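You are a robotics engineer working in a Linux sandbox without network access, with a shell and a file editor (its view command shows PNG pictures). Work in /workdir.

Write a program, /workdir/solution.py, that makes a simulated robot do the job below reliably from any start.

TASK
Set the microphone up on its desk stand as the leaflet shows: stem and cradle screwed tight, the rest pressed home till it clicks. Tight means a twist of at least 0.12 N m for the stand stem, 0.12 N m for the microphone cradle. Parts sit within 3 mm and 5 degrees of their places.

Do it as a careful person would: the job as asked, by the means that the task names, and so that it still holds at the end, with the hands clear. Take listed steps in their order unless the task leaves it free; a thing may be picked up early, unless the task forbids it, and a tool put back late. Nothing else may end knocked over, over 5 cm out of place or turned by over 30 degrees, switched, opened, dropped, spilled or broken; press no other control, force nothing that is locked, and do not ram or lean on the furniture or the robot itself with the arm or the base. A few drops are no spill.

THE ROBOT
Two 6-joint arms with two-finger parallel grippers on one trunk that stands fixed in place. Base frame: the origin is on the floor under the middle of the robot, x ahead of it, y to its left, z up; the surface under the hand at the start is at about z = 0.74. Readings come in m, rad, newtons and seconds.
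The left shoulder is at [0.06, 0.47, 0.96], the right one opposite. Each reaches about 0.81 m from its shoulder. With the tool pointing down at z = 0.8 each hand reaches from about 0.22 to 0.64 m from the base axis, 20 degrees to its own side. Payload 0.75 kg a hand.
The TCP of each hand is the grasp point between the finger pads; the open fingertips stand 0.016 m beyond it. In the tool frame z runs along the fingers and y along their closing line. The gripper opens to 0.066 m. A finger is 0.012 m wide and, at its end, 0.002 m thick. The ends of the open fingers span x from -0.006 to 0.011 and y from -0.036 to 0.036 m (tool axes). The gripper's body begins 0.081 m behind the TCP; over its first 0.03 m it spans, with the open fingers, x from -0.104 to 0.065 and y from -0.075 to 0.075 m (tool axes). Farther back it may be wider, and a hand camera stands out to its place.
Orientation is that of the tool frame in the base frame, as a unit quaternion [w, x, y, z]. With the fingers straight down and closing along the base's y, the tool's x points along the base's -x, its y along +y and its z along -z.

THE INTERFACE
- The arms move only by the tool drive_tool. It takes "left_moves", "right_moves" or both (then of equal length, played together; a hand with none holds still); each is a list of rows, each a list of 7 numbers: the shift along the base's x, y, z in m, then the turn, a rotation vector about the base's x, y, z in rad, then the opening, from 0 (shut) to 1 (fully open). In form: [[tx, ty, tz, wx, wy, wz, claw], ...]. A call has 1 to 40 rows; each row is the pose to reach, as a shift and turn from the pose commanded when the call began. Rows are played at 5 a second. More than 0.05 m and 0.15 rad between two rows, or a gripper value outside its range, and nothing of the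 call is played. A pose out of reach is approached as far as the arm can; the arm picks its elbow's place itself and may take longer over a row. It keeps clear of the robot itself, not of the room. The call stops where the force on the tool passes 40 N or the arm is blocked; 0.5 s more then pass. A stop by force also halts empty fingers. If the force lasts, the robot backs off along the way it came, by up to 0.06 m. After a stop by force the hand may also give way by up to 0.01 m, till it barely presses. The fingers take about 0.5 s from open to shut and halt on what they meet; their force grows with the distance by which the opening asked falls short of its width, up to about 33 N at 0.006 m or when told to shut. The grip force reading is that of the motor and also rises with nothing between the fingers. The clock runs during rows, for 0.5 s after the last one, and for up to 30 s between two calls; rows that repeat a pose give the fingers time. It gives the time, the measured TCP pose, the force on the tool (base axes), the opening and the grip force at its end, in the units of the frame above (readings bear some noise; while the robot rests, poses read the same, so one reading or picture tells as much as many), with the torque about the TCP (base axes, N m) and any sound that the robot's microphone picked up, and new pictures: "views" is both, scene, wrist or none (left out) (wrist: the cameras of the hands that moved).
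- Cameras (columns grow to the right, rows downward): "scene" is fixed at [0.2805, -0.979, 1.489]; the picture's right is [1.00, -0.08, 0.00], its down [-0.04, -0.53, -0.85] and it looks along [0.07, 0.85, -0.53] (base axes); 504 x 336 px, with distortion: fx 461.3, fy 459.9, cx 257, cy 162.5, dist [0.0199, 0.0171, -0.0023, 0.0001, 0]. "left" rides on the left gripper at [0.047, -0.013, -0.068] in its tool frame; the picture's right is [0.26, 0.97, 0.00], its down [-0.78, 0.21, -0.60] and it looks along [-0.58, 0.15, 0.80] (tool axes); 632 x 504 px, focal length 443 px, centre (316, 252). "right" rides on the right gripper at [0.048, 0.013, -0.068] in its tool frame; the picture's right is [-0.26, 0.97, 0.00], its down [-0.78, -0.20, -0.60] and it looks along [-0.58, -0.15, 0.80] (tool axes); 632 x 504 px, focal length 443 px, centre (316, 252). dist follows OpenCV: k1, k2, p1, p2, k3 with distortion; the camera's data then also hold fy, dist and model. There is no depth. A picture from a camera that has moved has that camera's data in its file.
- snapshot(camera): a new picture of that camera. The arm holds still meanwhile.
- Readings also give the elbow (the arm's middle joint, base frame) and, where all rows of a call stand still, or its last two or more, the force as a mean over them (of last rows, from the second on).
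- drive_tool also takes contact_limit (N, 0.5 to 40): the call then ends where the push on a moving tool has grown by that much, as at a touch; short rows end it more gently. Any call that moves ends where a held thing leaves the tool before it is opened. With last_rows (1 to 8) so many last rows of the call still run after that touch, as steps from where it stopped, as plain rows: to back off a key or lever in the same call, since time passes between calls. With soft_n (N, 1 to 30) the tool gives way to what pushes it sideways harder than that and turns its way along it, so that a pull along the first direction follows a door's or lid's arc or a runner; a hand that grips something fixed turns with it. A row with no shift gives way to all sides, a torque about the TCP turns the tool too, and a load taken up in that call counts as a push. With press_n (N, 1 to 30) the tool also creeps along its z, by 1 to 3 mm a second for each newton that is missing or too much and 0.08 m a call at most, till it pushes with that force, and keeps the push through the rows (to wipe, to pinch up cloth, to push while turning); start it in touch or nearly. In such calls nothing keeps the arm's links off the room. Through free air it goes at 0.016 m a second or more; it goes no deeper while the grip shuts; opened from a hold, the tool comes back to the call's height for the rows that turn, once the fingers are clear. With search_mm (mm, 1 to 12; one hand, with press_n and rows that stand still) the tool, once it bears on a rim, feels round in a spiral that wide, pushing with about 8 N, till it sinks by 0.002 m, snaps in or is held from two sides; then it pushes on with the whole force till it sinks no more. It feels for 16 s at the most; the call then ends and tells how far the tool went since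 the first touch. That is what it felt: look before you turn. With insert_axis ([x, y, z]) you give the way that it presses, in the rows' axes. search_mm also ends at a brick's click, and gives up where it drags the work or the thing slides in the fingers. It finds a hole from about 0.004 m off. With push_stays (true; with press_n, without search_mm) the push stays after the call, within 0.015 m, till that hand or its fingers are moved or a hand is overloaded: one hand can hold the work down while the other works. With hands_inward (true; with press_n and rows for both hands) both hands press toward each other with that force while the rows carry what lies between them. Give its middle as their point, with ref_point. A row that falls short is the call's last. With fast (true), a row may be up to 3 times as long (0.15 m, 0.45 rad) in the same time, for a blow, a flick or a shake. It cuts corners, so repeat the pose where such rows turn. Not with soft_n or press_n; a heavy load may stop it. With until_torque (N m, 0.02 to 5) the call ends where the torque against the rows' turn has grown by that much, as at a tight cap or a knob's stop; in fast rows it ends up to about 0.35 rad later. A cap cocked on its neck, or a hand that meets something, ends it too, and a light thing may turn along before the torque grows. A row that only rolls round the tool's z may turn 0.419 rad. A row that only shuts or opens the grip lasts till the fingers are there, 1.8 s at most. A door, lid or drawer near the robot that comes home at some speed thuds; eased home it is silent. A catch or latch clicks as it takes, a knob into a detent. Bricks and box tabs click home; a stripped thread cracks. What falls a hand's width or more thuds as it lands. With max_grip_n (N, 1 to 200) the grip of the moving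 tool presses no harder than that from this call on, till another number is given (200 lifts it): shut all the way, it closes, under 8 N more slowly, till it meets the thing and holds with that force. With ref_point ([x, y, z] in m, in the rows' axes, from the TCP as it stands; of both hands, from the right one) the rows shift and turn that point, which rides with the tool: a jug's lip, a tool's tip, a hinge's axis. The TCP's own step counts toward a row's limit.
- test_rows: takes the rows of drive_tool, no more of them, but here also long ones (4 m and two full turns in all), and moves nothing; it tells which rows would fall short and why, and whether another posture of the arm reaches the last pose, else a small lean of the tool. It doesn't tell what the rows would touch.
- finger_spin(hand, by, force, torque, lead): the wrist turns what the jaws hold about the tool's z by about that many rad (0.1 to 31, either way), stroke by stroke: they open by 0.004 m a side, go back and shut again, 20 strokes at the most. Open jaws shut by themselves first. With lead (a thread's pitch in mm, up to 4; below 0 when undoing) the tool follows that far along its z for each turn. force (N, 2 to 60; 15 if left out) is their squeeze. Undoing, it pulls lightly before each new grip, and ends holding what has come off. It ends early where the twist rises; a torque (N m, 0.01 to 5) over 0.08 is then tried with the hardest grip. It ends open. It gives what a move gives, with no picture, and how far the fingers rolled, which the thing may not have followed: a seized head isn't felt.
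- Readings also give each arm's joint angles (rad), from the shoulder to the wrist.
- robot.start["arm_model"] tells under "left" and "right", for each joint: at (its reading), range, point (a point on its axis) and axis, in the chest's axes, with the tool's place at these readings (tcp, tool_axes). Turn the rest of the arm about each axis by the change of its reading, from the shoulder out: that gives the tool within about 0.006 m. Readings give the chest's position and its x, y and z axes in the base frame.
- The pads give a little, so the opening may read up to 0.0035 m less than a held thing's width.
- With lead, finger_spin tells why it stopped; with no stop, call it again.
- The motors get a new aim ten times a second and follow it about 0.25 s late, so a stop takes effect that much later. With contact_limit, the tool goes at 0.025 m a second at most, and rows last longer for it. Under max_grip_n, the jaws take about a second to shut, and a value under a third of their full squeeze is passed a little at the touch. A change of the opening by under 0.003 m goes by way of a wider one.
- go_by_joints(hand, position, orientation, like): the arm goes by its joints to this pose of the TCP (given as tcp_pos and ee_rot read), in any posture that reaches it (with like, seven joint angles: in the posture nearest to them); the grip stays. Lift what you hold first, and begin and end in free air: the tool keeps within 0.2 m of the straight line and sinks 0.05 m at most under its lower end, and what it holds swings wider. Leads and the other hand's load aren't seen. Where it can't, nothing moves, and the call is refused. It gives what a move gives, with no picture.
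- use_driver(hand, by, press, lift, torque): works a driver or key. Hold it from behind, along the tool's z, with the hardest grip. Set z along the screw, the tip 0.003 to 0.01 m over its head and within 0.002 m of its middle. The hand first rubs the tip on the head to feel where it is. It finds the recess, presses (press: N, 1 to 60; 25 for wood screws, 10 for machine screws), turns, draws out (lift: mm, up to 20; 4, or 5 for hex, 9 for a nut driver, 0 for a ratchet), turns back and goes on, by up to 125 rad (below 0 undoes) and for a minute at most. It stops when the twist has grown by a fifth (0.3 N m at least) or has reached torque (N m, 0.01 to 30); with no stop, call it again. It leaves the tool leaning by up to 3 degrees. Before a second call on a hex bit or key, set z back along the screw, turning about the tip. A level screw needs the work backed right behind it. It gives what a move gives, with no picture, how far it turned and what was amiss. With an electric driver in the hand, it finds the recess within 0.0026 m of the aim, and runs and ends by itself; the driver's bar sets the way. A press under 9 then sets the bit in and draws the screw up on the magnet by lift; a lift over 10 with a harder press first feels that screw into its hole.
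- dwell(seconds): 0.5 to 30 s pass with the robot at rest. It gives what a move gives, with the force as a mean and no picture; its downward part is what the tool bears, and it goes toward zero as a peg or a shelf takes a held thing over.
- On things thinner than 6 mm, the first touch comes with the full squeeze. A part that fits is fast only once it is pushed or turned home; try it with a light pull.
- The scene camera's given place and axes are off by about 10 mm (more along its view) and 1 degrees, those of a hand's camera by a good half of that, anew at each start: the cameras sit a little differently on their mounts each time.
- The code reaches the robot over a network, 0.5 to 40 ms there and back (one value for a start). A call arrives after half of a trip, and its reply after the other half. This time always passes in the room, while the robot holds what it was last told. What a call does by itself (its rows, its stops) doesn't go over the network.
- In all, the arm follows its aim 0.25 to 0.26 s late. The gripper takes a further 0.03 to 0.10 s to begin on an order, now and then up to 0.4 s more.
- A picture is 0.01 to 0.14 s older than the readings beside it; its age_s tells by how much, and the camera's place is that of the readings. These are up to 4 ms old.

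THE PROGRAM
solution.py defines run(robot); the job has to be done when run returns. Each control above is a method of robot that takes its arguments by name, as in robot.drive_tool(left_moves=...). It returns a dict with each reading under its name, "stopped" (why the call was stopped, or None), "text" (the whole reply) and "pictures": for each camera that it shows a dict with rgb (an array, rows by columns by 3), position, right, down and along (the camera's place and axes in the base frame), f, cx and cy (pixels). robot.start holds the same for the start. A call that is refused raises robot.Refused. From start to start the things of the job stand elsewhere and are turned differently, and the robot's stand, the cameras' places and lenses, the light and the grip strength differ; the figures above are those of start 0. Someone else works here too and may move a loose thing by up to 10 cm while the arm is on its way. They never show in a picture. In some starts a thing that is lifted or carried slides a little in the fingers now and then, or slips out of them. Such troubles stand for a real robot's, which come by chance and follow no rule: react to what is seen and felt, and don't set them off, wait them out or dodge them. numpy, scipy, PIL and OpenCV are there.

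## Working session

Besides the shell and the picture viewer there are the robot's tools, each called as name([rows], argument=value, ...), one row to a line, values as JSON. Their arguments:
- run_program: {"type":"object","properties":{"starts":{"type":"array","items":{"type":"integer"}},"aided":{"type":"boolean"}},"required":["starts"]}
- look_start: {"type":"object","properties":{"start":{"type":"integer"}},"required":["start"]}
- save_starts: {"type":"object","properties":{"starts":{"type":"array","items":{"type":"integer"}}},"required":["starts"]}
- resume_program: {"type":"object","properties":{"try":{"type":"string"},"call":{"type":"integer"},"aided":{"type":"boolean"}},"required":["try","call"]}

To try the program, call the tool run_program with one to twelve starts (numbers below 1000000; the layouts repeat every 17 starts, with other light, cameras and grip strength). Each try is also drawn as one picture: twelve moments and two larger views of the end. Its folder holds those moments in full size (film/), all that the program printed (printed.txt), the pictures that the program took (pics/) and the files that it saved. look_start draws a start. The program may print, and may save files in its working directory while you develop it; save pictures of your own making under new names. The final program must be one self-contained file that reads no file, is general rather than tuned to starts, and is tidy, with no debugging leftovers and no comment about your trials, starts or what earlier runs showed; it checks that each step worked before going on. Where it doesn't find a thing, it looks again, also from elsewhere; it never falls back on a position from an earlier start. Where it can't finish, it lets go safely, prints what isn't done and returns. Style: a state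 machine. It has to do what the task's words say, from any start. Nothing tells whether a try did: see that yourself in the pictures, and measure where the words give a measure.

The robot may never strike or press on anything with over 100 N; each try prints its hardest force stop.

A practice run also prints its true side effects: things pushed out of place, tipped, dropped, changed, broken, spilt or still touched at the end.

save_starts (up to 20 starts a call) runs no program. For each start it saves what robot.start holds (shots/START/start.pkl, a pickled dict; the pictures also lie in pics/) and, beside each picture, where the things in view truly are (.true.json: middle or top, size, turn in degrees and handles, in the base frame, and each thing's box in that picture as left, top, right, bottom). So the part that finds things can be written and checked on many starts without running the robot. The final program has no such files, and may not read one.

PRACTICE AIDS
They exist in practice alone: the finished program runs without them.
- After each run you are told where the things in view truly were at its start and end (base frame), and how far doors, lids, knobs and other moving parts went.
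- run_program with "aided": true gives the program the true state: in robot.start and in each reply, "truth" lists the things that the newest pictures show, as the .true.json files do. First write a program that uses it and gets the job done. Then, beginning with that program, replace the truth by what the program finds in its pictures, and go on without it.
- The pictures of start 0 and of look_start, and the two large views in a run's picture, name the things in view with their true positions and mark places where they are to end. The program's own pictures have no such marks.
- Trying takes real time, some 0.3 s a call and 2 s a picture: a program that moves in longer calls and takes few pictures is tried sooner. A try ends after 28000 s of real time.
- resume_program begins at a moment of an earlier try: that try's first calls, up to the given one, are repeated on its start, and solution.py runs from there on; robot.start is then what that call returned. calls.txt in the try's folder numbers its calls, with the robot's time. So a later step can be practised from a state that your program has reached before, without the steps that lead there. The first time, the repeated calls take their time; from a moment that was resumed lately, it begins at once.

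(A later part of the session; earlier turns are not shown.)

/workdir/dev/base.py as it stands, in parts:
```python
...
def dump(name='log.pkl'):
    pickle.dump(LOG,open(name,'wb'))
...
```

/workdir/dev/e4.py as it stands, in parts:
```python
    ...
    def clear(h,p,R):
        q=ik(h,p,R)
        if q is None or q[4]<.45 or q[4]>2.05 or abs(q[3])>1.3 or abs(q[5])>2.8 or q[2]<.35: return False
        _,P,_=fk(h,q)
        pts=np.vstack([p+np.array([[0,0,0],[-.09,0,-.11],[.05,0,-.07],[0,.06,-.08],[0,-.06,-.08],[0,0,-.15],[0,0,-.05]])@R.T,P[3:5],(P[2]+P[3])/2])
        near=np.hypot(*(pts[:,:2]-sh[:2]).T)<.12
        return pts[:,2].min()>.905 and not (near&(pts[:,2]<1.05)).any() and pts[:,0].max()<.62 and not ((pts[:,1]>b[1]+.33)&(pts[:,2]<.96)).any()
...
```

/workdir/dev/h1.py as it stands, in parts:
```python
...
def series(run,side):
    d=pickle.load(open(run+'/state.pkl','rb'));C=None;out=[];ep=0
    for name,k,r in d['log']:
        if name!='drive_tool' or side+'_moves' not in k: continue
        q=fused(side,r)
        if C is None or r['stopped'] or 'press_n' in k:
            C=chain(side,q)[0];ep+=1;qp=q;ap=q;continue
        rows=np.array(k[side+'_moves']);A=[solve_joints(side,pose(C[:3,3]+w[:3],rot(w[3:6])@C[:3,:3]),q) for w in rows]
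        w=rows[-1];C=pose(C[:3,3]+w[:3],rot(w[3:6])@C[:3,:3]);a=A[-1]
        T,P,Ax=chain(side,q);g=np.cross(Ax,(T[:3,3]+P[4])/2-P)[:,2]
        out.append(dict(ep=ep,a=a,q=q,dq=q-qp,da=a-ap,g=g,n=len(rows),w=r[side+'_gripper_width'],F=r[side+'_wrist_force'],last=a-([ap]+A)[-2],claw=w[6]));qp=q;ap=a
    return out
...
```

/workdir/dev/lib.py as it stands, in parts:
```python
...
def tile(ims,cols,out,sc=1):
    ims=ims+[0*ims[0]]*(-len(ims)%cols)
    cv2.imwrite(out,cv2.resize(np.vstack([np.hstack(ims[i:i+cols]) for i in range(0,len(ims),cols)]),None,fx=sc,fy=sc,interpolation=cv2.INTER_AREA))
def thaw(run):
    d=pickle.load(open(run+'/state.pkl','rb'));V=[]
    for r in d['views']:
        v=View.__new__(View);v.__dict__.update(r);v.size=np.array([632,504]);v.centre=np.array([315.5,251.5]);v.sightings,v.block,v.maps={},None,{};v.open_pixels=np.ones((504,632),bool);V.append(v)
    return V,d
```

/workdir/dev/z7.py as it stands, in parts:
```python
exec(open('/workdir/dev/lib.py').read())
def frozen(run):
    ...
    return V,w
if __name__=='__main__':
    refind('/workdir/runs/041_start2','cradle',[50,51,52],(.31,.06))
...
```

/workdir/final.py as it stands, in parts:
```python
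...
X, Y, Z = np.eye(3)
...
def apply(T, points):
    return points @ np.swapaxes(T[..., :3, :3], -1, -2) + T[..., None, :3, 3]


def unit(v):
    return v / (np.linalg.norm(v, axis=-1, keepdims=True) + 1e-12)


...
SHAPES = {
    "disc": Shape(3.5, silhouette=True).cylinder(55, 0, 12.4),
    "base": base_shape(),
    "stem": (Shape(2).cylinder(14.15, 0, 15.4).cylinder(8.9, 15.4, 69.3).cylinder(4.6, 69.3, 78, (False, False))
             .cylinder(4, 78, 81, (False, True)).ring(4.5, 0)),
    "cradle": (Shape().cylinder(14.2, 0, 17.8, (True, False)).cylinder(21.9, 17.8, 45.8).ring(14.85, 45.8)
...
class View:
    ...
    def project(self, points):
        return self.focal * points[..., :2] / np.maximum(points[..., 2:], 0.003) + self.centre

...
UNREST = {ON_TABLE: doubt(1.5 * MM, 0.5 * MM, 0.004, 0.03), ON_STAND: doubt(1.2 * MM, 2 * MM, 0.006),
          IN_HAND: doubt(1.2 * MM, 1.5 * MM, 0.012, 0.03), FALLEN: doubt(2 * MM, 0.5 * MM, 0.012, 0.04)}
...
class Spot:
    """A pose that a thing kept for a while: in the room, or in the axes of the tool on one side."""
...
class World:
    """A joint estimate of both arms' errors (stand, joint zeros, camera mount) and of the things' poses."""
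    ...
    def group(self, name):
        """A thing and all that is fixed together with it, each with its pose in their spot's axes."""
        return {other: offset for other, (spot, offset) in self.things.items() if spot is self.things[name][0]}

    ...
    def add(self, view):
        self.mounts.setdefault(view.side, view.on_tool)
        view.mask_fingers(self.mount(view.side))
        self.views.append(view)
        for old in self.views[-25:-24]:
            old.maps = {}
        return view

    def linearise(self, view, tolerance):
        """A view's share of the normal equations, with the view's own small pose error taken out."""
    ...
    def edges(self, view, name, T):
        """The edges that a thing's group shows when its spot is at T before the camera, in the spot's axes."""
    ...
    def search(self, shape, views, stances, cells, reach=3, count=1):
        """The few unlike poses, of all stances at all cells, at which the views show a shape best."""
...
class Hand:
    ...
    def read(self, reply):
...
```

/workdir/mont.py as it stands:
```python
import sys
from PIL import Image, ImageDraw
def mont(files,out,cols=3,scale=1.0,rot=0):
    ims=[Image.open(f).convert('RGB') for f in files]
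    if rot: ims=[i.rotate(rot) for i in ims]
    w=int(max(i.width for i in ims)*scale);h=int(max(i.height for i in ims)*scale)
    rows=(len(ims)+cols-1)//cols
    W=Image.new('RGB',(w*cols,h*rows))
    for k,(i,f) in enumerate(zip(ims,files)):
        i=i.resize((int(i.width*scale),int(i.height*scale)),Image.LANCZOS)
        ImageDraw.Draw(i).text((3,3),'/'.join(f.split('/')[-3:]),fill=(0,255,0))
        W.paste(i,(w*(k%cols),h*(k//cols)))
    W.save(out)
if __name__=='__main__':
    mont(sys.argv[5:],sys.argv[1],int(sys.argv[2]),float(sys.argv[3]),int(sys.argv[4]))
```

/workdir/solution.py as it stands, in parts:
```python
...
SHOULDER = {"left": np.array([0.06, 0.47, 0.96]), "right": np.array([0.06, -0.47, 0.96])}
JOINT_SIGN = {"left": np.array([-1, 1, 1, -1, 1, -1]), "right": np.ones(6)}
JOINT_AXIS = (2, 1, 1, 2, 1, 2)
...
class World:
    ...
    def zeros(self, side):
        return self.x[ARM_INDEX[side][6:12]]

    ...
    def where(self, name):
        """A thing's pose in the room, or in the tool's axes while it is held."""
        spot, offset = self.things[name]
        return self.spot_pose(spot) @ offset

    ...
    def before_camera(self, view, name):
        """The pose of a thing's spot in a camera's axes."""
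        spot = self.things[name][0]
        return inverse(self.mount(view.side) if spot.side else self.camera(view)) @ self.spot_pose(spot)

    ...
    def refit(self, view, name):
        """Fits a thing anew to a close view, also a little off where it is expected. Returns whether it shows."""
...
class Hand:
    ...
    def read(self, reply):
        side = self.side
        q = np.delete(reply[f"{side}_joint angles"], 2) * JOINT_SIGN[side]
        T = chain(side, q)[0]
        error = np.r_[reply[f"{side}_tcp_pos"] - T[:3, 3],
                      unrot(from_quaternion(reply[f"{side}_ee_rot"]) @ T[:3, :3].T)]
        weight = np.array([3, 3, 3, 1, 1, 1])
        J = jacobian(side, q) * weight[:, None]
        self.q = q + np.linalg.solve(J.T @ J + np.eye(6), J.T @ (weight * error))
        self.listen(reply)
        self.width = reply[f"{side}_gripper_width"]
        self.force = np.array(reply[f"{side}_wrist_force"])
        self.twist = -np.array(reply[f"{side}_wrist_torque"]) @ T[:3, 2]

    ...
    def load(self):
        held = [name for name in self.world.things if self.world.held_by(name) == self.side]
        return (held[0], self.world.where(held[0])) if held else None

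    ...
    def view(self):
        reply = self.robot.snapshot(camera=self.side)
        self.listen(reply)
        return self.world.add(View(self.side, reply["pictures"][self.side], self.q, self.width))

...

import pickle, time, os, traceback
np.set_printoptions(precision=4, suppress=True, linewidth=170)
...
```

View /tmp/a.jpg

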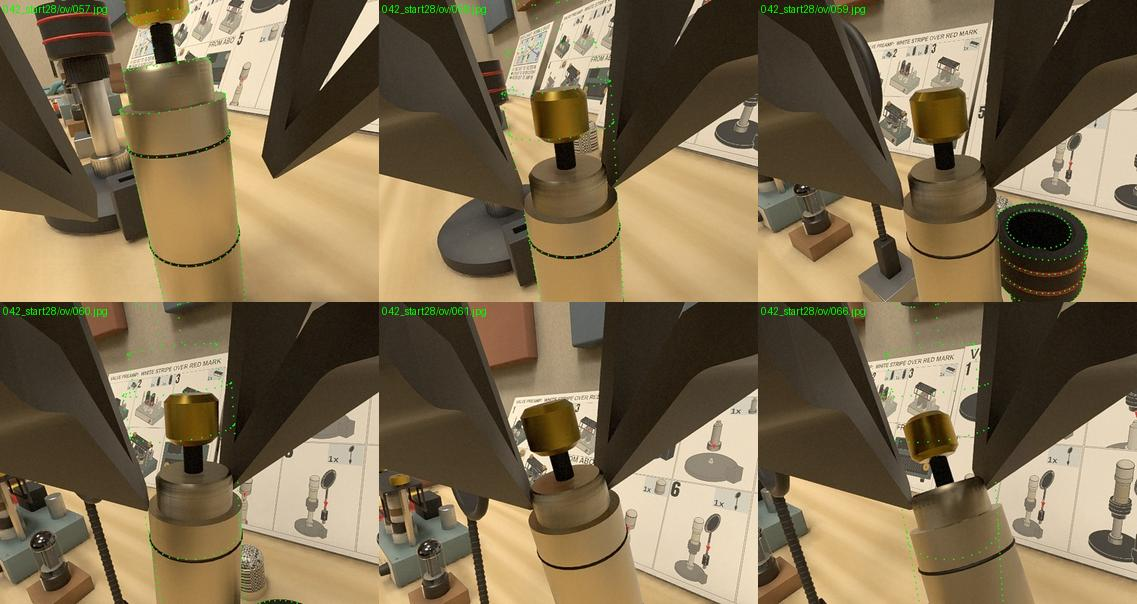

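View /tmp/b.jpg

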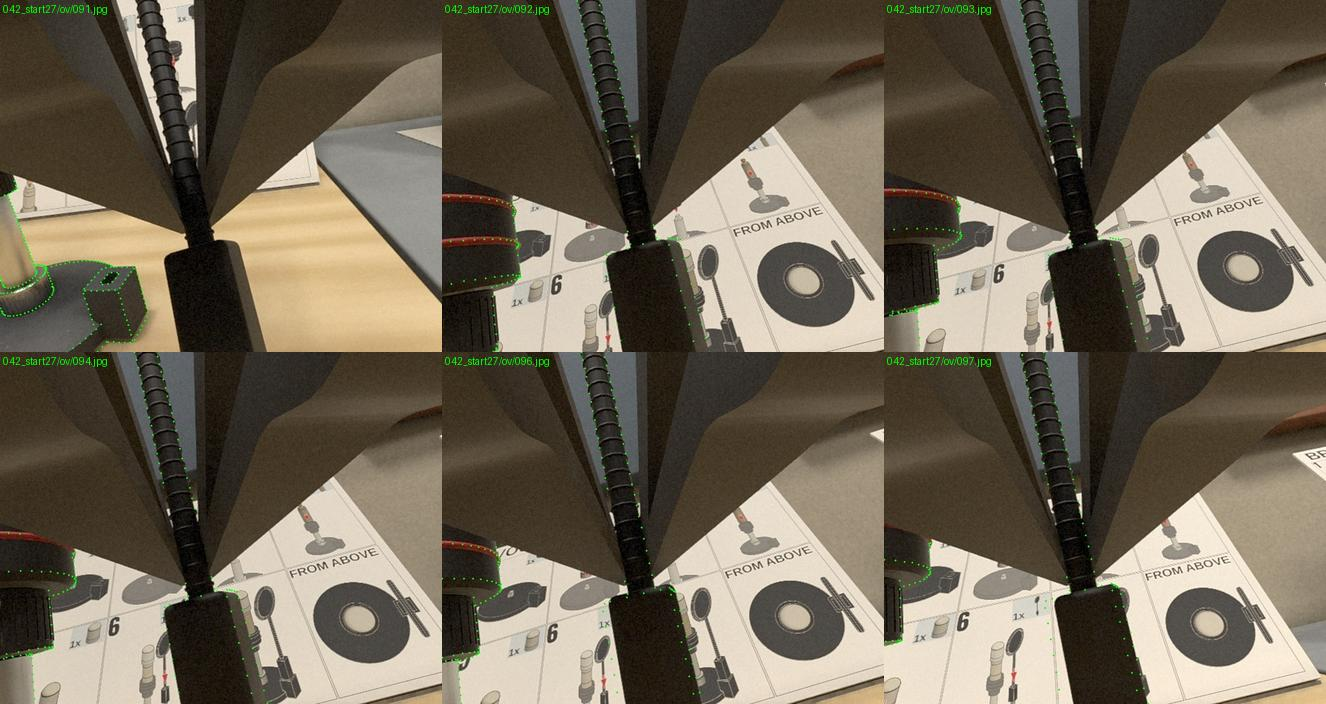

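```bash
cd /workdir; cat > dev/stat.py <<'E'
import re,glob,sys
for pat in sys.argv[2:]:
  for f in sorted(glob.glob('/workdir/runs/%s*/log.txt'%pat)):
    L=open(f).read().split('\n== ')
    for b in L:
        h=b.split('\n')[0].split()
        if len(h)>3 and h[2]=='enter' and h[3] in sys.argv[1].split(','):
            seq=[];prev=None
            for l in b.split('\n')[1:]:
                m=re.search(r'off\[([^\]]*)\]',l)
                if not m: continue
                o=[float(x) for x in m.group(1).split()]
                if 'follow' in l: prev=o
                elif prev: seq.append('(%.1f %.1f %.1f)'%tuple(o));prev=None
            print(f.split('/')[-2][:12],h[3],h[4][0],*seq)
E
python dev/stat.py shield 03 04; python dev/stat.py stem,cradle,body,grille 036 037 04 | awk '{n[$2]++; if (NF>6) {m[$2]++; print}} END {for (k in n) print k,n[k],m[k]}'
```

```text
036_start11 shield r
036_start11 shield r
036_start11 shield r
036_start11 shield r (1.1 0.3 6.7)
037_start17 shield l
037_start17 shield r (-1.2 0.6 3.1)
037_start18 shield l
037_start18 shield r (0.6 -0.7 4.1)
037_start20 shield l
037_start20 shield r (1.1 -1.3 3.8)
041_start9 shield l
041_start9 shield r (-1.2 -0.3 5.7)
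042_start21 shield l
042_start21 shield r (-0.1 0.1 6.1)
042_start22 shield r (-0.7 0.6 5.0)
042_start23 shield l
042_start23 shield l
042_start23 shield l
042_start23 shield r (-0.8 0.3 3.1)
042_start23 shield r (-1.1 0.9 7.3)
042_start24 shield l
042_start24 shield r (0.2 0.2 2.7)
042_start25 shield l
042_start25 shield r (-7.5 1.0 4.1)
042_start26 shield l
042_start26 shield r (-0.3 0.3 2.2)
042_start27 shield r (-1.0 1.6 14.9) (2.0 -1.3 13.3) (8.6 8.3 13.9) (5.4 -4.4 12.6)
042_start27 shield r (5.2 -4.8 5.8)
042_start27 stem l (0.7 0.9 9.7) (-4.0 -4.8 -5.4)
042_start27 cradle r (1.6 -0.7 9.0) (6.3 -4.5 8.1)
cradle 15 1
body 25 
grille 12 
stem 19 1
```

```bash
cd /workdir; sed -n '/pick shield/,$p' runs/042_start23/log.txt | cut -c1-170 | grep -v shows | head -60; echo; sed -n '/press shield/,$p' runs/042_start25/log.txt | cut -c1-170 | head -40
```

```text
== 455 t818 pick shield right
  v105 c459 l shield q0.61/106 d[ 0.7  0.6 -0. ][-0.1  0.1  0.5]
  v106 c462 l shield q0.50/67 d[ 2.1  0.9 -0.5][ 0.  -0.2 -0.2]
     grip w0.0056
  v107 c467 l shield q0.51/35 d[ 0.4  0.7 -1.4][ 0.1  0.6 -0.2]
== 467 t837 enter shield left
== 467 t837 hand_over shield left
  v108 c470 l shield q0.52/36 d[-0.1 -0.1  0.2][ 0.1 -0.1  0. ]
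  v109 c474 r shield q0.51/147 d[-2.1 -1.8  2.7][-0.2 -0.4 -0.4]
  v110 c477 r shield q0.32/86 d[-4.4  2.7 -9.9][-0.7 -0.7  0.6]
     grip w0.0203
  TROUBLE the shield was not handed over: the fingers did not close on the shield
== 479 t860 recover shield left
     grip w0.0056
== 483 t865 enter shield left
== 483 t865 hand_over shield left
  v111 c485 l shield q0.55/36 d[ 0.1 -0.1 -0.3][0. 0. 0.]
  v112 c488 r shield q0.34/151 d[-1.  -1.3  3. ][ 0.2 -0.5  1. ]
  v113 c491 r shield q0.34/88 d[-3.5  2.5 -9.5][-0.6 -1.  -0.6]
     grip w0.0203
  TROUBLE the shield was not handed over: the fingers did not close on the shield
== 494 t876 recover shield left
     grip w0.0056
== 498 t882 enter shield left
== 498 t882 hand_over shield left
  v114 c500 l shield q0.55/36 d[ 0.1 -0.1 -0.2][ 0.  -0.1  0. ]
  v115 c504 r shield q0.45/147 d[-0.3 -0.5 -1.1][ 0.4 -1.2  0.2]
  v116 c507 r shield q0.33/98 d[-0.7  0.5 -0.5][0.  0.1 0.3]
     grip w0.0054
  v117 c512 r shield q0.40/86 d[ 0.5  1.  -0.7][ 0.3 -0.5  1. ]
== 512 t903 enter shield right
  v118 c517 r base q0.26/171 d[ 0.9 -1.2  0.4][-0.1  0.2  1.8]
  v119 c519 r shield q0.36/64 d[ -3.2   0.3 -13.1][-1.5 -0.2  0. ] base q0.46/84 d[-0.7  0.2 -0.5][-0.1 -0.3  0. ] off[ 4.7 -0.  16.8] l1.8
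  v120 c523 r shield q0.37/60 d[-0.2 -0.2  0.3][-0.2  0.   0.4] base q0.39/84 d[ 1.1 -0.7 -0.1][ 0.  -0.1  0. ] off[-0.9  0.5 16.5] l0.3
     follow F0.2 Fz 2.8 off[ 0.4 -0.3 11.9]
     follow F0.2 Fz 1.9 off[ 0.  -0.7  7. ]
     follow F0.2 Fz 3.9 off[0.4 0.4 2.6]
  v121 c527 r shield q0.38/60 d[0.1 0.  0.1][ 0.   0.  -0.1] base q0.35/96 d[ 1.1  0.1 -0.2][0.1 0.1 0. ] off[-0.8  0.3  3.1] l0.2
== 527 t931 press shield right
     follow F0.2 Fz 4.1 off[-0.7 -0.9 -1.1]
     follow F0.2 Fz 4.1 off[ 0.7 -1.2 -7.1]
     follow F0.2 Fz 5.7 off[  0.6  -1.2 -12.9]
     follow F0.2 Fz 7.5 off[ -1.6   1.4 -13.3]
     follow F2.2 Fz 11.8 off[ -1.8   1.4 -13.5]
     follow F4.2 Fz 12.7 off[ -0.2   2.  -14. ]
     follow F6.2 Fz 17.3 off[  0.    2.1 -14.1]
     follow F8.2 Fz 20.6 off[  1.6   1.8 -14.9]
     follow F10.2 Fz 22.5 off[  2.6   1.4 -16.4]
     follow F8.2 Fz 20.9 off[  2.5   1.6 -16.5]
     follow F10.2 Fz 23.4 off[  2.6   1.7 -17.3]
     follow F12.2 Fz 24.0 off[  3.3   1.5 -18.3]
     follow F14.2 Fz 27.1 off[  4.7   0.7 -20.9]
== 544 t952 check shield right
  v122 c549 r base q0.43/399 d[-1.6  1.2  0.7][ 0.   0.2 -0.2] shield None off[  1.6  -1.  -20.5] l0.1
  TROUBLE the shield is not where it was
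== 549 t963 recover shield right
== 553 t969 find shield right
== 572 t1003 pick shield right
  v133 c576 r shield q0.68/139 d[-2.  -0.6 -0.3][ 0.   0.3 -0.8]
  v134 c579 r shield q0.62/84 d[0.1 0.1 0.8][ 0.  -0.1 -1. ]

== 413 t700 press shield right
     follow F0.2 Fz 4.2 off[-2.4  0.1  1.4]
     follow F0.2 Fz 7.6 off[-2.6 -0.1  1.2]
  ! 416 None snap
     follow F2.2 Fz 8.3 off[-2.5 -0.1  0.5]
== 420 t709 check shield right
  v86 c426 r base q0.43/448 d[-8.5  1.4  0.4][ 0.   0.1 -0.1] shield q0.39/130 d[-3.2 -0.   1.3][0. 0. 0.] off[ 5.3 -1.3  1.5] l0.2
  shows shield 2 0.23 [ 0.433 -0.036  0.754] 0.0
  TROUBLE the shield is not in its place
== 426 t721 recover shield right
== 430 t727 pick shield right
  v88 c435 r shield q0.44/141 d[-5.6  1.9 -0.1][-0.2  0.1 -0.1]
  v89 c438 r shield q0.42/78 d[ 2.9 -3.2  0.1][0.1 0.  0. ]
     grip w0.0057
== 441 t743 press shield right
== 445 t748 check shield right
  v90 c451 r base q0.48/599 d[-0.3  1.5  0.5][ 0.  -0.1 -0.3] shield q0.64/121 d[ 0.3 -0.3  0.6][0. 0. 0.] off[ 0.6 -1.5  1.2] l0.1
  shows shield 2 0.57 [ 0.435 -0.031  0.753] 0.0
== 451 t761 finish None right
```

```bash
cd /workdir; sed -n '/== 553/,$p' runs/042_start23/log.txt | cut -c1-170 | awk '!/shows/ || $4>0.4' | head -40; r=runs/042_start23/ov; python mont.py /tmp/a.jpg 3 0.7 0 $r/109.jpg $r/110.jpg $r/117.jpg $r/118.jpg $r/119.jpg $r/121.jpg
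```

```text
== 553 t969 find shield right
  shows base 3 0.52 [ 0.426 -0.036  0.74 ] 0.0
  shows shield 3 0.74 [ 0.536 -0.     0.749] 92.0
  shows shield 3 0.74 [ 0.536 -0.     0.749] 92.0
  shows shield 3 0.42 [ 0.389 -0.044  0.743] 90.0
  shows shield 3 0.62 [0.532 0.    0.755] 93.0
  shows shield 3 0.55 [ 0.69  -0.328  0.743] 90.0
  shows shield 3 0.7 [ 0.536 -0.001  0.749] 91.0
  shows shield 3 0.7 [ 0.536 -0.001  0.749] 91.0
  shows shield 3 0.7 [ 0.536 -0.001  0.749] 91.0
== 572 t1003 pick shield right
  v133 c576 r shield q0.68/139 d[-2.  -0.6 -0.3][ 0.   0.3 -0.8]
  v134 c579 r shield q0.62/84 d[0.1 0.1 0.8][ 0.  -0.1 -1. ]
     grip w0.0149
  v135 c583 r shield q0.50/72 d[0.4 0.2 0.7][-0.2 -2.1 -2.5]
== 583 t1022 enter shield right
  v136 c586 r base q0.39/190 d[ 0.6 -0.1  0.1][ 0.  -0.1 -0.1]
  v137 c588 r shield q0.36/73 d[-0.7  0.1  0.2][-0.1 -0.3  1.2] base q0.44/161 d[-1.1  0.5 -0.2][0.1 0.3 0. ] off[ 1.9  0.  31.9] l0.3
  v138 c591 r shield q0.41/72 d[ 0.3 -0.2  0. ][-0.2  0.   0. ] base q0.36/162 d[ 1.3 -0.1 -0.2][ 0.  -0.2  0. ] off[-1.8 -0.4 18.4] l0.3
  v139 c594 r shield q0.43/71 d[ 0.1 -0.  -0. ][0. 0. 0.] base q0.30/161 d[ 0.1 -0.1  0.1][0. 0. 0.] off[ 0.2  0.2 16.6] l0.2
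     follow F0.2 Fz 4.1 off[-0.7  0.  12.9]
     follow F0.2 Fz 3.4 off[-0.6 -0.1  9.8]
     follow F0.2 Fz 5.3 off[-0.6  0.4  8.4]
     follow F0.2 Fz 5.9 off[-0.6  0.6  7.8]
     follow F2.2 Fz 7.0 off[-0.6  0.7  7.1]
  v140 c600 r shield q0.46/71 d[ 0.3 -0.  -0. ][ 0.   0.1 -0.2] base q0.31/187 d[ 0.1 -0.2 -0.2][0.  0.1 0. ] off[-1.1  0.9  7.3] l0.1
== 600 t1046 press shield right
     follow F0.2 Fz 6.7 off[-1.2  0.6  6.6]
     follow F2.2 Fz 8.1 off[-1.2  0.7  5.9]
     follow F4.2 Fz 10.3 off[-0.5  0.7  4.9]
     follow F6.2 Fz 12.3 off[1.1 0.6 2.4]
  ! 605 None snap
     follow F4.2 Fz 15.1 off[1.8 1.  0.8]
== 609 t1057 check shield right
  v141 c615 r base q0.51/444 d[-0.4  0.4  0.8][0.  0.  0.1] shield q0.58/141 d[0.6 0.8 1.2][-0.1 -0.1  0. ] off[-0.2 -1.3  1. ] l0.1
  shows shield 2 0.55 [ 0.417 -0.096  0.753] 0.0
== 615 t1068 finish None right
```

View /tmp/a.jpg

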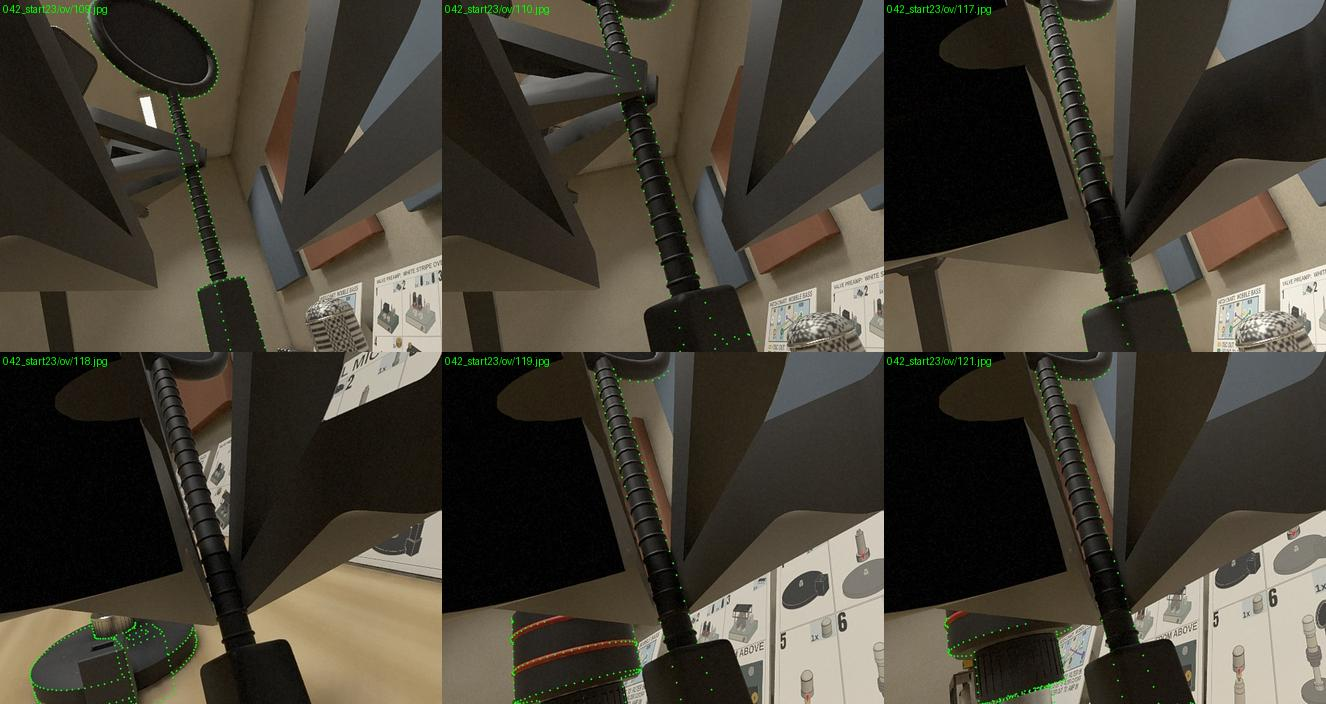

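```bash
cd /workdir; sed -n '1,/pick body/p' runs/042_start27/log.txt | cut -c1-165 | grep -v "roll 2.\|roll 0.05\|grip w0.02[67]" | head -110
```

```text
== 0 t0 survey None None
  shows shield 14 0.6 [0.432 0.097 0.74 ] 0.0
  shows cradle 14 0.57 [ 0.567 -0.185  0.74 ] 0.0
  shows grille 14 0.63 [ 0.31  -0.075  0.74 ] 0.0
  shows body 14 0.52 [ 0.383 -0.182  0.74 ] 0.0
  shows stem 14 0.51 [0.582 0.061 0.74 ] 0.0
== 32 t61 pick stem None
  v18 c35 l stem q0.48/160 d[0.1 0.1 0.4][0. 0. 0.]
  v19 c38 l stem q0.37/123 d[-0.5  0.1 -0.2][-0.1  0.1  0. ]
     grip w0.0168
  v20 c41 l stem q0.36/111 d[ 0.7 -0.2 -0.4][ 0.  -0.4  0. ]
== 41 t90 enter stem left
  v21 c44 l base q0.67/65 d[-1.5  1.5  0.4][ 0.5 -0.1 -1.3]
  v22 c46 l stem q0.39/108 d[-0.5  0.8  0.1][-0.1  0.1  0. ] base None off[-1.  -0.4 24.8] l0.2
  v23 c49 l stem q0.35/112 d[ 0.1 -0.1  0.2][0.7 0.4 0. ] base None off[ 0.4  0.2 12.8] l0.8
     follow F0.2 Fz 2.8 off[0.4 0.2 9.8]
     follow F0.2 Fz 5.1 off[0.8 0.9 9.8]
     follow F2.2 Fz 7.1 off[0.7 1.  9.7]
  v24 c53 l stem q0.36/112 d[-0.  0.  0.][0.1 0.1 0. ] base None off[0.7 0.9 9.7] l0.4
  v25 c57 l stem q0.35/112 d[-0. -0. -0.][-0.1  0.   0. ] base None off[-0.  -0.1 11.7] l0.2
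     follow F0.2 Fz 3.1 off[ 0.1 -0.5  9.2]
     follow F0.2 Fz 4.1 off[ 0.4 -0.7  8. ]
     follow F0.2 Fz 5.6 off[ 0.7 -0.1  7.7]
     follow F2.2 Fz 6.5 off[-0.1 -1.1  4.7]
     follow F0.2 Fz 7.0 off[ 0.2 -1.   4.5]
     follow F2.2 Fz 10.0 off[ 0.  -1.1  4.5]
  v26 c65 l stem q0.38/75 d[ 0.3  2.  -7.9][ 0.9 -1.2  0. ] base None off[-4.  -4.8 -5.4] l0.9
== 65 t135 start_thread stem left
     follow F4 Fz 23.7 off[ -3.6  -3.2 -10. ]
== 69 t141 screw stem left
  v27 c74 r stem q0.24/152 d[-4.6  5.5 -2.7][ 0.1 -0.4  0. ]
  v28 c82 r stem q0.28/104 d[-0.2 -0.3  2.9][0.1 0.4 0. ] base None off[-2.7 -6.5 -9.4] l0.7
  ! 91 stopped in row 1 (right hand): the force on the tool passed its limit at 40 N (the readings are from after the stop); the commanded pose is now the measured o
     grip w0.0406
  TROUBLE the fingers did not close on the stem
== 91 t172 recover stem left
== 95 t179 screw stem left
  v29 c99 r stem q0.30/154 d[ 0.8  0.5 -1.8][ 0.2 -0.1  0. ]
     roll 0.00 q6 -1.50 tw 0.025 Fz 10.9
  v30 c103 r stem q0.24/110 d[ 0.2  1.  -0.2][0.3 0.1 0. ] base None off[ -4.6  -6.1 -11.4] l1.1
  ! 112 stopped in row 1 (right hand): the force on the tool passed its limit at 40 N (the readings are from after the stop); the commanded pose is now the measured 
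     grip w0.0419
  TROUBLE the fingers did not close on the stem
== 112 t196 recover stem left
== 116 t203 screw stem left
  v31 c120 r stem q0.28/152 d[ 0.6 -0.1  0.1][-0.2 -0.1  0. ]
  v32 c124 r stem q0.27/107 d[-0.1 -0.1  1.4][-0.1  0.1  0. ] base None off[-4.5 -5.5 -9.8] l0.8
  ! 135 stopped in row 2 (right hand): the torque grew by the amount asked; the commanded pose is now the measured one None
  v33 c146 r stem q0.30/120 d[ 0.1  0.3 -0.2][0.1 0.  0. ] base None off[ -4.8  -5.6 -10.1] l0.9
  ! 157 stopped in row 7 (right hand): the torque grew by the amount asked; the commanded pose is now the measured one None
== 204 t310 check stem left
  v34 c209 r base q0.61/200 d[-1.5 -4.1 -0.6][-0.4  0.1  0.3] stem q0.44/188 d[ 4.  -1.1  5.8][-0.6  0.2  0. ] off[-3.9  2.6 -3.7] l0.4
  shows stem 2 0.3 [ 0.446 -0.064  0.758] 0.0
  shows body 2 0.43 [ 0.383 -0.183  0.74 ] 0.0
  shows shield 2 0.57 [0.432 0.095 0.74 ] 0.0
  shows grille 2 0.4 [ 0.31  -0.076  0.74 ] 0.0
  shows cradle 2 0.55 [ 0.567 -0.186  0.74 ] 0.0
  TROUBLE the stem is not in its place
== 209 t318 recover stem left
== 213 t324 screw stem left
  v36 c217 r stem q0.25/181 d[-3.9 -3.3  1.9][ 0.  -0.6  0. ]
  v37 c221 r stem q0.34/117 d[-0.6  2.6  5.7][0.4 0.1 0. ] base None off[-1.2 -1.2  4.1] l0.3
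  v38 c235 r stem q0.44/122 d[ 0.2 -0.   1.4][-0.1  0.2  0. ] base None off[-1.2 -1.   5.5] l0.2
  v39 c243 r stem q0.41/122 d[-0.3 -0.1 -1.5][0.  0.1 0. ] base q0.86/38 d[-0.5 -1.   0.5][ 0.  -0.1  0. ] off[-0.4 -0.3  3.5] l0.3
  v40 c251 r stem q0.35/118 d[-0.   0.1 -0.2][-0.1 -0.1  0. ] base None off[-0.5 -0.3  3.2] l0.2
  v41 c260 r stem q0.40/120 d[-0.9 -0.7 -0.9][-0.1  0.   0. ] base q0.83/42 d[ 0.8 -0.8  0.1][ 0.   0.  -0.8] off[-0.3 -0.2  2.2] l0.2
  v42 c268 r stem q0.37/123 d[ 0.1  0.1 -1. ][0.1 0.  0. ] base q0.83/42 d[ 0.1  0.2 -0.1][ 0.   0.  -0.2] off[-0.4 -0.3  1.4] l0.3
  v43 c276 r stem q0.38/122 d[-0.1 -0.2 -0.2][-0.1  0.   0. ] base None off[-0.2 -0.3  1.2] l0.1
  v44 c284 r stem q0.36/122 d[-0.2  0.1 -0.9][0.1 0.  0. ] base None off[-0.2 -0.6  0.4] l0.2
  v45 c292 r stem q0.38/121 d[-0.2 -0.2 -1.1][0. 0. 0.] base q0.80/42 d[ 0.5 -0.4 -0. ][ 0.   0.  -0.2] off[-0.4 -0.3 -0.7] l0.2
  ! 298 stopped in row 18 (right hand): the torque grew by the amount asked; the commanded pose is now the measured one None
== 313 t502 check stem left
  v46 c318 r base q0.56/197 d[-0.1 -0.2 -0.9][0.  0.  0.6] stem q0.45/186 d[-0.2  0.  -1.3][-0.2  0.2  0. ] off[-0.3 -0.3 -1.1] l0.2
  shows stem 2 0.44 [ 0.441 -0.068  0.76 ] 0.0
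  shows body 2 0.52 [ 0.383 -0.182  0.74 ] 0.0
  shows shield 2 0.56 [0.431 0.096 0.74 ] 0.0
  shows cradle 2 0.48 [ 0.567 -0.185  0.74 ] 0.0
== 318 t510 pick cradle left
  v48 c321 r cradle q0.51/223 d[-0.1 -0.5  0.7][-0.1  0.1  0. ]
  v49 c324 r cradle q0.39/208 d[-0.2  0.3 -0. ][0. 0. 0.]
     grip w0.0429
  v50 c327 r cradle q0.41/200 d[ 0.5 -0.5  0.8][0.1 0.  0. ]
== 327 t520 enter cradle right
  v51 c329 r base q0.55/94 d[-0.1  0.7  0.4][0.1 0.1 0. ]
  v52 c331 r cradle q0.38/200 d[ 0.   0.1 -0. ][0.  0.1 0. ] base None off[-0.6  0.  26.6] l0.1
  v53 c333 r cradle q0.37/200 d[-0.  0. -0.][0.1 0.1 0. ] base None off[ 0.   0.  14.9] l0.2
     follow F0.2 Fz 2.9 off[ 0.1  0.  11.2]
     follow F0.2 Fz 7.3 off[ 0.8 -0.2  9.7]
     follow F0.2 Fz 8.4 off[0.8 0.  9.6]
     follow F2.2 Fz 3.4 off[ 1.2 -0.5  8.9]
  v54 c338 r cradle q0.37/202 d[-0.2 -0.3  0.1][-0.8  0.4  0. ] base None off[ 1.6 -0.7  9. ] l1.1
  v55 c346 r cradle q0.35/203 d[ 0.3  0.7 -0. ][ 1.6 -0.8  0. ] base None off[-1.4  1.  16.1] l2.0
  v56 c348 r cradle q0.37/202 d[ 0.  -0.1  0. ][-0.2  0.   0. ] base None off[-0.1  0.1 16.1] l0.2
     follow F0.2 Fz 1.2 off[ 0.3  0.4 13.7]
     follow F0.2 Fz 4.4 off[ 0.3  0.2 11. ]
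     follow F0.2 Fz 3.0 off[-0.9  1.3 11.1]
     follow F2.2 Fz 8.2 off[-1.   1.3 11.2]
  v57 c354 r cradle q0.30/202 d[0.1 0.5 0. ][0.7 0.1 0. ] base None off[ 6.3 -4.5  8.1] l2.3
== 354 t562 start_thread cradle right
     follow F4 Fz 20.4 off[ 2.7 -1.9  5.6]
== 358 t569 screw cradle right
  v58 c361 r cradle q0.44/193 d[-0.4 -1.4  0.4][0.2 0.  0. ]
  v59 c365 r cradle q0.48/186 d[ 0.  -0.4  0.4][-0.2 -0.1  0. ] base q0.57/137 d[ 1.8 -1.4  0.2][-0.2 -0.1  0. ] off[-0.1  0.   6. ] l0.1
     grip w0.0429
  v60 c374 r cradle q0.48/187 d[-0.2  0.  -0.7][0. 0. 0.] base q0.60/139 d[-0.  -0.2 -0. ][0. 0. 0.] off[-0.2 -0.   5.3] l0.1
     grip w0.0421
  v61 c382 r cradle q0.48/187 d[-0.   0.1 -0.7][0. 0. 0.] base q0.60/137 d[-0.1 -0.  -0. ][0. 0. 0.] off[-0.2  0.   4.6] l0.1
     grip w0.0429
  v62 c390 r cradle q0.48/187 d[-0.  -0.2 -0.9][0. 0. 0.] base q0.57/140 d[ 0.2 -0.1 -0.2][0. 0. 0.] off[-0.2 -0.   3.9] l0.1
     grip w0.0421
```

```bash
cd /workdir; cat > dev/replay.py <<'E'
# replays a recorded run with its own program; dumps the world before each refit
import sys,pickle,glob,copy,os,io,contextlib,numpy as np
def replay(run):
    src=open(run+'/solution.py').read();src=src[:src.index('import pickle, time, os')]
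    G={'__name__':'m'};exec(src,G);d=pickle.load(open(run+'/state.pkl','rb'));V=d['views']
    shots=[v for v in V];calls=iter(d['log']);st={'k':0,'n':0}
    def shot(v):
        T=G['chain'](v['side'],v['q'])[0]@v['on_tool']
        return dict(rgb=v['rgb'],position=T[:3,3],right=T[:3,0],down=T[:3,1],along=T[:3,2],f=v['focal'],cx=316,cy=252)
    class Done(BaseException): pass
    class R:
        start={}
        def __getattr__(s,name):
            def f(**k):
                try: n,kk,r=next(calls)
                except StopIteration: raise Done
                st['n']+=1
                if n!=name: print('diverged',st['n'],n,name,file=sys.stderr);raise Done
                r=dict(r)
                if name=='snapshot': r['pictures']={k['camera']:shot(V[len(job.world.views)])}
                return r
            return f
    for v in V[:2]:
        s=v['side'];T=G['chain'](s,v['q'])[0];t=G['unrot'](T[:3,:3]);a=np.linalg.norm(t)
        R.start.update({s+'_joint angles':np.insert(v['q']*G['JOINT_SIGN'][s],2,0),s+'_tcp_pos':T[:3,3],s+'_ee_rot':np.r_[np.cos(a/2),np.sin(a/2)*t/a],s+'_gripper_width':v['width'],s+'_wrist_force':np.zeros(3),s+'_wrist_torque':np.zeros(3)})
        R.start.setdefault('pictures',{})[s]=shot(v)
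    job=G['Job'](R());w=job.world;cases=[];refit=w.refit
    def state(): 
        f=sys._getframe()
        while f.f_back.f_code.co_name!='run': f=f.f_back
        return f.f_code.co_name
    def refit2(view,name):
        spots={id(s):s for s,_ in w.things.values()}
        c=dict(k=w.views.index(view),call=st['n'],name=name,state=state(),part=job.name,x=w.x[:36].copy(),things={n:(id(s),o) for n,(s,o) in w.things.items()},
               spots={i:(s.guess,w.x[s.index].copy(),s.rest,s.side) for i,s in spots.items()},q={s:h.q for s,h in job.hands.items()})
        c['ok']=refit(view,name);c['after']=w.where(name);c['seen']=w.before_camera(view,name);cases.append(c);return c['ok']
    w.refit=refit2
    try:
        with contextlib.redirect_stdout(io.StringIO()): job.run()
    except Done: pass
    pickle.dump(cases,open(run+'/cases.pkl','wb'));print(run,st['n'],len(d['log']),len(cases))
for pat in sys.argv[1:]:
    for run in sorted(glob.glob('/workdir/runs/%s'%pat)): replay(run)
E
export OMP_NUM_THREADS=1 OPENBLAS_NUM_THREADS=1; (python dev/replay.py '042_start2[1-5]' '037_start1[78]') & (python dev/replay.py '042_start2[6-8]' '037_start19' '037_start20' '036_start11'); wait
```

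```text
/workdir/runs/042_start26 490 490 114
/workdir/runs/042_start27 861 861 121
/workdir/runs/042_start28 431 431 89
/workdir/runs/042_start21 423 423 99
/workdir/runs/042_start22 382 382 86
/workdir/runs/042_start23 617 617 109
/workdir/runs/042_start24 461 461 91
/workdir/runs/042_start25 453 453 97
/workdir/runs/037_start17 410 410 98
/workdir/runs/037_start18 435 435 94Traceback (most recent call last):
  File "<string>", line 1646, in run
  File "<string>", line 1759, in pick
  File "<string>", line 1146, in move
  File "<string>", line 1159, in expect_free
m.Trouble: the left hand was stopped: stopped in row 7 (left hand): the held thing left the tool; the commanded pose is now the measured one

During handling of the above exception, another exception occurred:

Traceback (most recent call last):
  File "/workdir/dev/replay.py", line 43, in <module>
    for run in sorted(glob.glob('/workdir/runs/%s'%pat)): replay(run)
                                                          ~~~~~~^^^^^
  File "/workdir/dev/replay.py", line 39, in replay
    with contextlib.redirect_stdout(io.StringIO()): job.run()
                                                    ~~~~~~~^^
  File "<string>", line 1647, in run
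TypeError: catching classes that do not inherit from BaseException is not allowed
```

```bash
cd /workdir; sed -i 's/^        start={}$/        start={}\n        Refused=KeyError/' dev/replay.py; export OMP_NUM_THREADS=1 OPENBLAS_NUM_THREADS=1; (python dev/replay.py '037_start19' '037_start20') & (python dev/replay.py '036_start11'); wait
cat > dev/cases.py <<'E'
exec(open('/workdir/dev/lib.py').read())
RUNS=sorted(f[:-10] for f in glob.glob('/workdir/runs/*/cases.pkl'))
_c={}
def run_data(run):
    if run not in _c: _c.clear();_c[run]=thaw(run)+(pickle.load(open(run+'/cases.pkl','rb')),)
    return _c[run]
def world_of(run,c):
    V,d,_=run_data(run);w=World();w.x=c['x'].copy();w.mounts=d['mounts'];w.spread=np.ones(36)*1e-5;x0=w.x.copy();spots={}
    for i,(guess,x,rest,side) in c['spots'].items():
        spots[i]=Spot(guess,len(w.x)+np.arange(6),rest,side);w.x=np.r_[w.x,x];w.spread=np.r_[w.spread,UNREST[rest]]
    w.things={n:(spots[i],o) for n,(i,o) in c['things'].items()};x0=np.r_[x0,w.x[36:]]
    def solve(tolerance=60.):
        c=np.r_[x0,np.zeros(len(w.x)-len(x0))]
        H,g=np.diag(w.spread**-2),-(w.x-c)/w.spread**2
        for view in w.views:
            if not view.block or np.abs(w.x[view.block[0]]-view.block[3]).max()>.001: view.block=w.linearise(view,tolerance)
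            index,block,pull,at=view.block;H[np.ix_(index,index)]+=block;g[index]+=pull-block@(w.x[index]-at)
        w.x=w.x+np.linalg.solve(H,g)
    w.solve=solve;v=V[c['k']];v.sightings,v.block={},None
    for o in V: 
        if o is not v: o.maps={}
    w.add(v);return w,v
def ov(w,v,names,sc=1,gamma=.7):
    im=cv2.resize((255*(v.rgb[...,::-1]/255.)**gamma).astype(np.uint8),None,fx=sc,fy=sc,interpolation=cv2.INTER_CUBIC)
    for n in names:
        T=w.before_camera(v,n)
        for u in v.project(apply(T,w.edges(v,n,T)[0])):
            if (abs(u)<2000).all(): cv2.circle(im,tuple(((u+.5)*sc).astype(int).tolist()),1,(0,255,0),-1)
    return np.ascontiguousarray(im[::-1,::-1])
E
cat > dev/b1.py <<'E'
exec(open('/workdir/dev/cases.py').read())
# drift along the line of sight per part and state
from collections import defaultdict
D=defaultdict(list)
for run in RUNS:
    V,d,C=run_data(run)
    for c in C:
        if not c['ok']: continue
        w,v=world_of(run,c);n=c['name'];A=w.before_camera(v,n);B=c['seen'];h={'shield':.07,'base':.02}.get(n,SHAPES[n].height/2)
        a,b=apply(A,h*Z[None])[0],apply(B,h*Z[None])[0];e=b-a
        D[n,c['state'],w.rest(n),round(np.linalg.norm(a)/.04)].append([e@unit(a),np.linalg.norm(np.cross(e,unit(a)))])
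for k in sorted(D):
    e=np.array(D[k])*1e3
    if len(e)>3: print(k,len(e),'depth med %.2f mad %.2f  across %.2f'%(np.median(e[:,0]),1.48*np.median(abs(e[:,0]-np.median(e[:,0]))),np.median(e[:,1])))
E
python dev/b1.py
```

```text
/workdir/runs/036_start11 601 601 140
/workdir/runs/037_start19 485 485 24
/workdir/runs/037_start20 451 451 89
('base', 'check', 'on the table', 7) 9 depth med 0.81 mad 0.56  across 1.52
('base', 'check', 'on the table', 8) 9 depth med 0.61 mad 0.23  across 1.31
('base', 'check', 'on the table', 9) 16 depth med 0.22 mad 0.43  across 1.15
('base', 'check', 'on the table', 10) 18 depth med 0.24 mad 0.71  across 0.89
('base', 'check', 'on the table', 11) 17 depth med 0.48 mad 0.47  across 0.82
('base', 'check', 'on the table', 12) 8 depth med 0.39 mad 0.20  across 1.16
('base', 'enter', 'on the table', 3) 34 depth med -0.16 mad 0.35  across 0.34
('base', 'enter', 'on the table', 4) 62 depth med -0.35 mad 0.56  across 0.49
('base', 'enter', 'on the table', 5) 29 depth med -0.07 mad 0.36  across 0.36
('base', 'enter', 'on the table', 6) 28 depth med -0.21 mad 0.40  across 0.55
('base', 'enter', 'on the table', 7) 16 depth med -0.24 mad 0.40  across 0.64
('base', 'enter', 'on the table', 8) 4 depth med -0.39 mad 0.24  across 0.81
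('base', 'screw', 'on the table', 2) 22 depth med -0.07 mad 0.12  across 0.16
('base', 'screw', 'on the table', 3) 38 depth med -0.08 mad 0.16  across 0.52
('base', 'screw', 'on the table', 4) 68 depth med -0.06 mad 0.14  across 0.32
('base', 'screw', 'on the table', 5) 51 depth med -0.01 mad 0.13  across 0.20
('body', 'check', 'on the stand', 8) 6 depth med -0.29 mad 0.50  across 0.54
('body', 'enter', 'in a hand', 2) 30 depth med 0.00 mad 0.05  across 0.02
('body', 'pick', 'in a hand', 2) 11 depth med -0.04 mad 0.53  across 0.76
('body', 'pick', 'on the table', 2) 11 depth med -0.37 mad 0.27  across 0.27
('body', 'pick', 'on the table', 4) 12 depth med -0.50 mad 0.31  across 0.59
('cradle', 'check', 'on the stand', 7) 4 depth med -0.16 mad 0.28  across 1.24
('cradle', 'check', 'on the stand', 8) 4 depth med -0.51 mad 0.22  across 1.30
('cradle', 'enter', 'in a hand', 2) 35 depth med 0.00 mad 0.02  across 0.03
('cradle', 'enter', 'in a hand', 3) 6 depth med 0.02 mad 0.03  across 0.01
('cradle', 'pick', 'in a hand', 2) 10 depth med -0.36 mad 0.41  across 0.63
('cradle', 'pick', 'on the table', 2) 11 depth med -0.14 mad 0.22  across 0.26
('cradle', 'pick', 'on the table', 4) 12 depth med -0.75 mad 0.44  across 0.60
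('cradle', 'screw', 'on the stand', 2) 102 depth med 0.42 mad 0.28  across 0.40
('cradle', 'screw', 'on the stand', 3) 17 depth med 0.47 mad 0.12  across 0.31
('cradle', 'screw', 'on the stand', 4) 9 depth med 0.11 mad 0.21  across 1.61
('grille', 'check', 'on the stand', 6) 7 depth med -1.17 mad 1.30  across 1.31
('grille', 'check', 'on the stand', 7) 7 depth med -0.21 mad 0.74  across 1.01
('grille', 'check', 'on the stand', 8) 5 depth med -0.59 mad 0.80  across 0.66
('grille', 'enter', 'in a hand', 2) 35 depth med 0.01 mad 0.16  across 0.05
('grille', 'pick', 'in a hand', 2) 11 depth med -0.03 mad 1.20  across 0.68
('grille', 'pick', 'on the stand', 2) 7 depth med 0.70 mad 0.36  across 0.35
('grille', 'pick', 'on the stand', 4) 7 depth med 0.39 mad 0.90  across 1.10
('grille', 'pick', 'on the table', 2) 11 depth med -0.33 mad 0.53  across 0.25
('grille', 'pick', 'on the table', 3) 4 depth med -0.37 mad 0.66  across 0.73
('grille', 'pick', 'on the table', 4) 7 depth med 0.10 mad 0.63  across 0.43
('shield', 'check', 'on the stand', 6) 5 depth med -0.29 mad 0.05  across 0.58
('shield', 'check', 'on the stand', 7) 4 depth med -0.05 mad 0.70  across 0.88
('shield', 'enter', 'in a hand', 2) 54 depth med -0.10 mad 0.51  across 0.14
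('shield', 'hand_over', 'in a hand', 2) 27 depth med -0.64 mad 1.12  across 0.63
('shield', 'hand_over', 'in a hand', 3) 7 depth med -1.00 mad 1.53  across 3.86
('shield', 'hand_over', 'in a hand', 4) 4 depth med -1.60 mad 0.42  across 3.60
('shield', 'pick', 'in a hand', 2) 11 depth med -0.79 mad 0.57  across 1.19
('shield', 'pick', 'on the table', 2) 10 depth med -1.24 mad 0.90  across 0.97
('shield', 'pick', 'on the table', 3) 4 depth med -1.05 mad 0.19  across 1.30
('shield', 'pick', 'on the table', 4) 8 depth med -0.45 mad 0.92  across 0.92
('stem', 'check', 'on the stand', 7) 4 depth med 0.44 mad 0.48  across 0.70
('stem', 'check', 'on the stand', 9) 5 depth med 0.12 mad 0.57  across 2.47
('stem', 'enter', 'in a hand', 2) 42 depth med 0.01 mad 0.10  across 0.03
('stem', 'pick', 'in a hand', 2) 14 depth med 0.03 mad 0.74  across 0.63
('stem', 'pick', 'on the table', 2) 13 depth med -0.49 mad 0.28  across 0.27
('stem', 'pick', 'on the table', 4) 11 depth med -0.21 mad 0.38  across 0.57
('stem', 'screw', 'on the stand', 1) 35 depth med 0.38 mad 0.62  across 0.74
('stem', 'screw', 'on the stand', 2) 88 depth med 0.36 mad 0.48  across 0.55
('stem', 'screw', 'on the stand', 3) 9 depth med 0.00 mad 0.23  across 0.92
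('stem', 'screw', 'on the stand', 4) 7 depth med -0.03 mad 0.72  across 0.64
```

```bash
cd /workdir; cat > dev/b2.py <<'E'
exec(open('/workdir/dev/cases.py').read())
ims=[]
for run,k in (('042_start27',88),('042_start27',89),('042_start23',134),('042_start25',89)):
    run='/workdir/runs/'+run;V,d,C=run_data(run);c=[c for c in C if c['k']==k and c['name']=='shield'][0]
    w,v=world_of(run,c);w.refit(v,'shield');im=ov(w,v,['shield'],2,.5)
    u=v.project(apply(w.before_camera(v,'shield')@w.things['shield'][1],np.array([[0,0,.062]])))[0];u=(v.size-u)*2
    ims.append(cv2.getRectSubPix(im,(380,700),(float(u[0]),float(min(u[1],1008-350)))))
tile(ims,4,'/tmp/a.jpg')
E
python dev/b2.py
```

```text
(no output)
```

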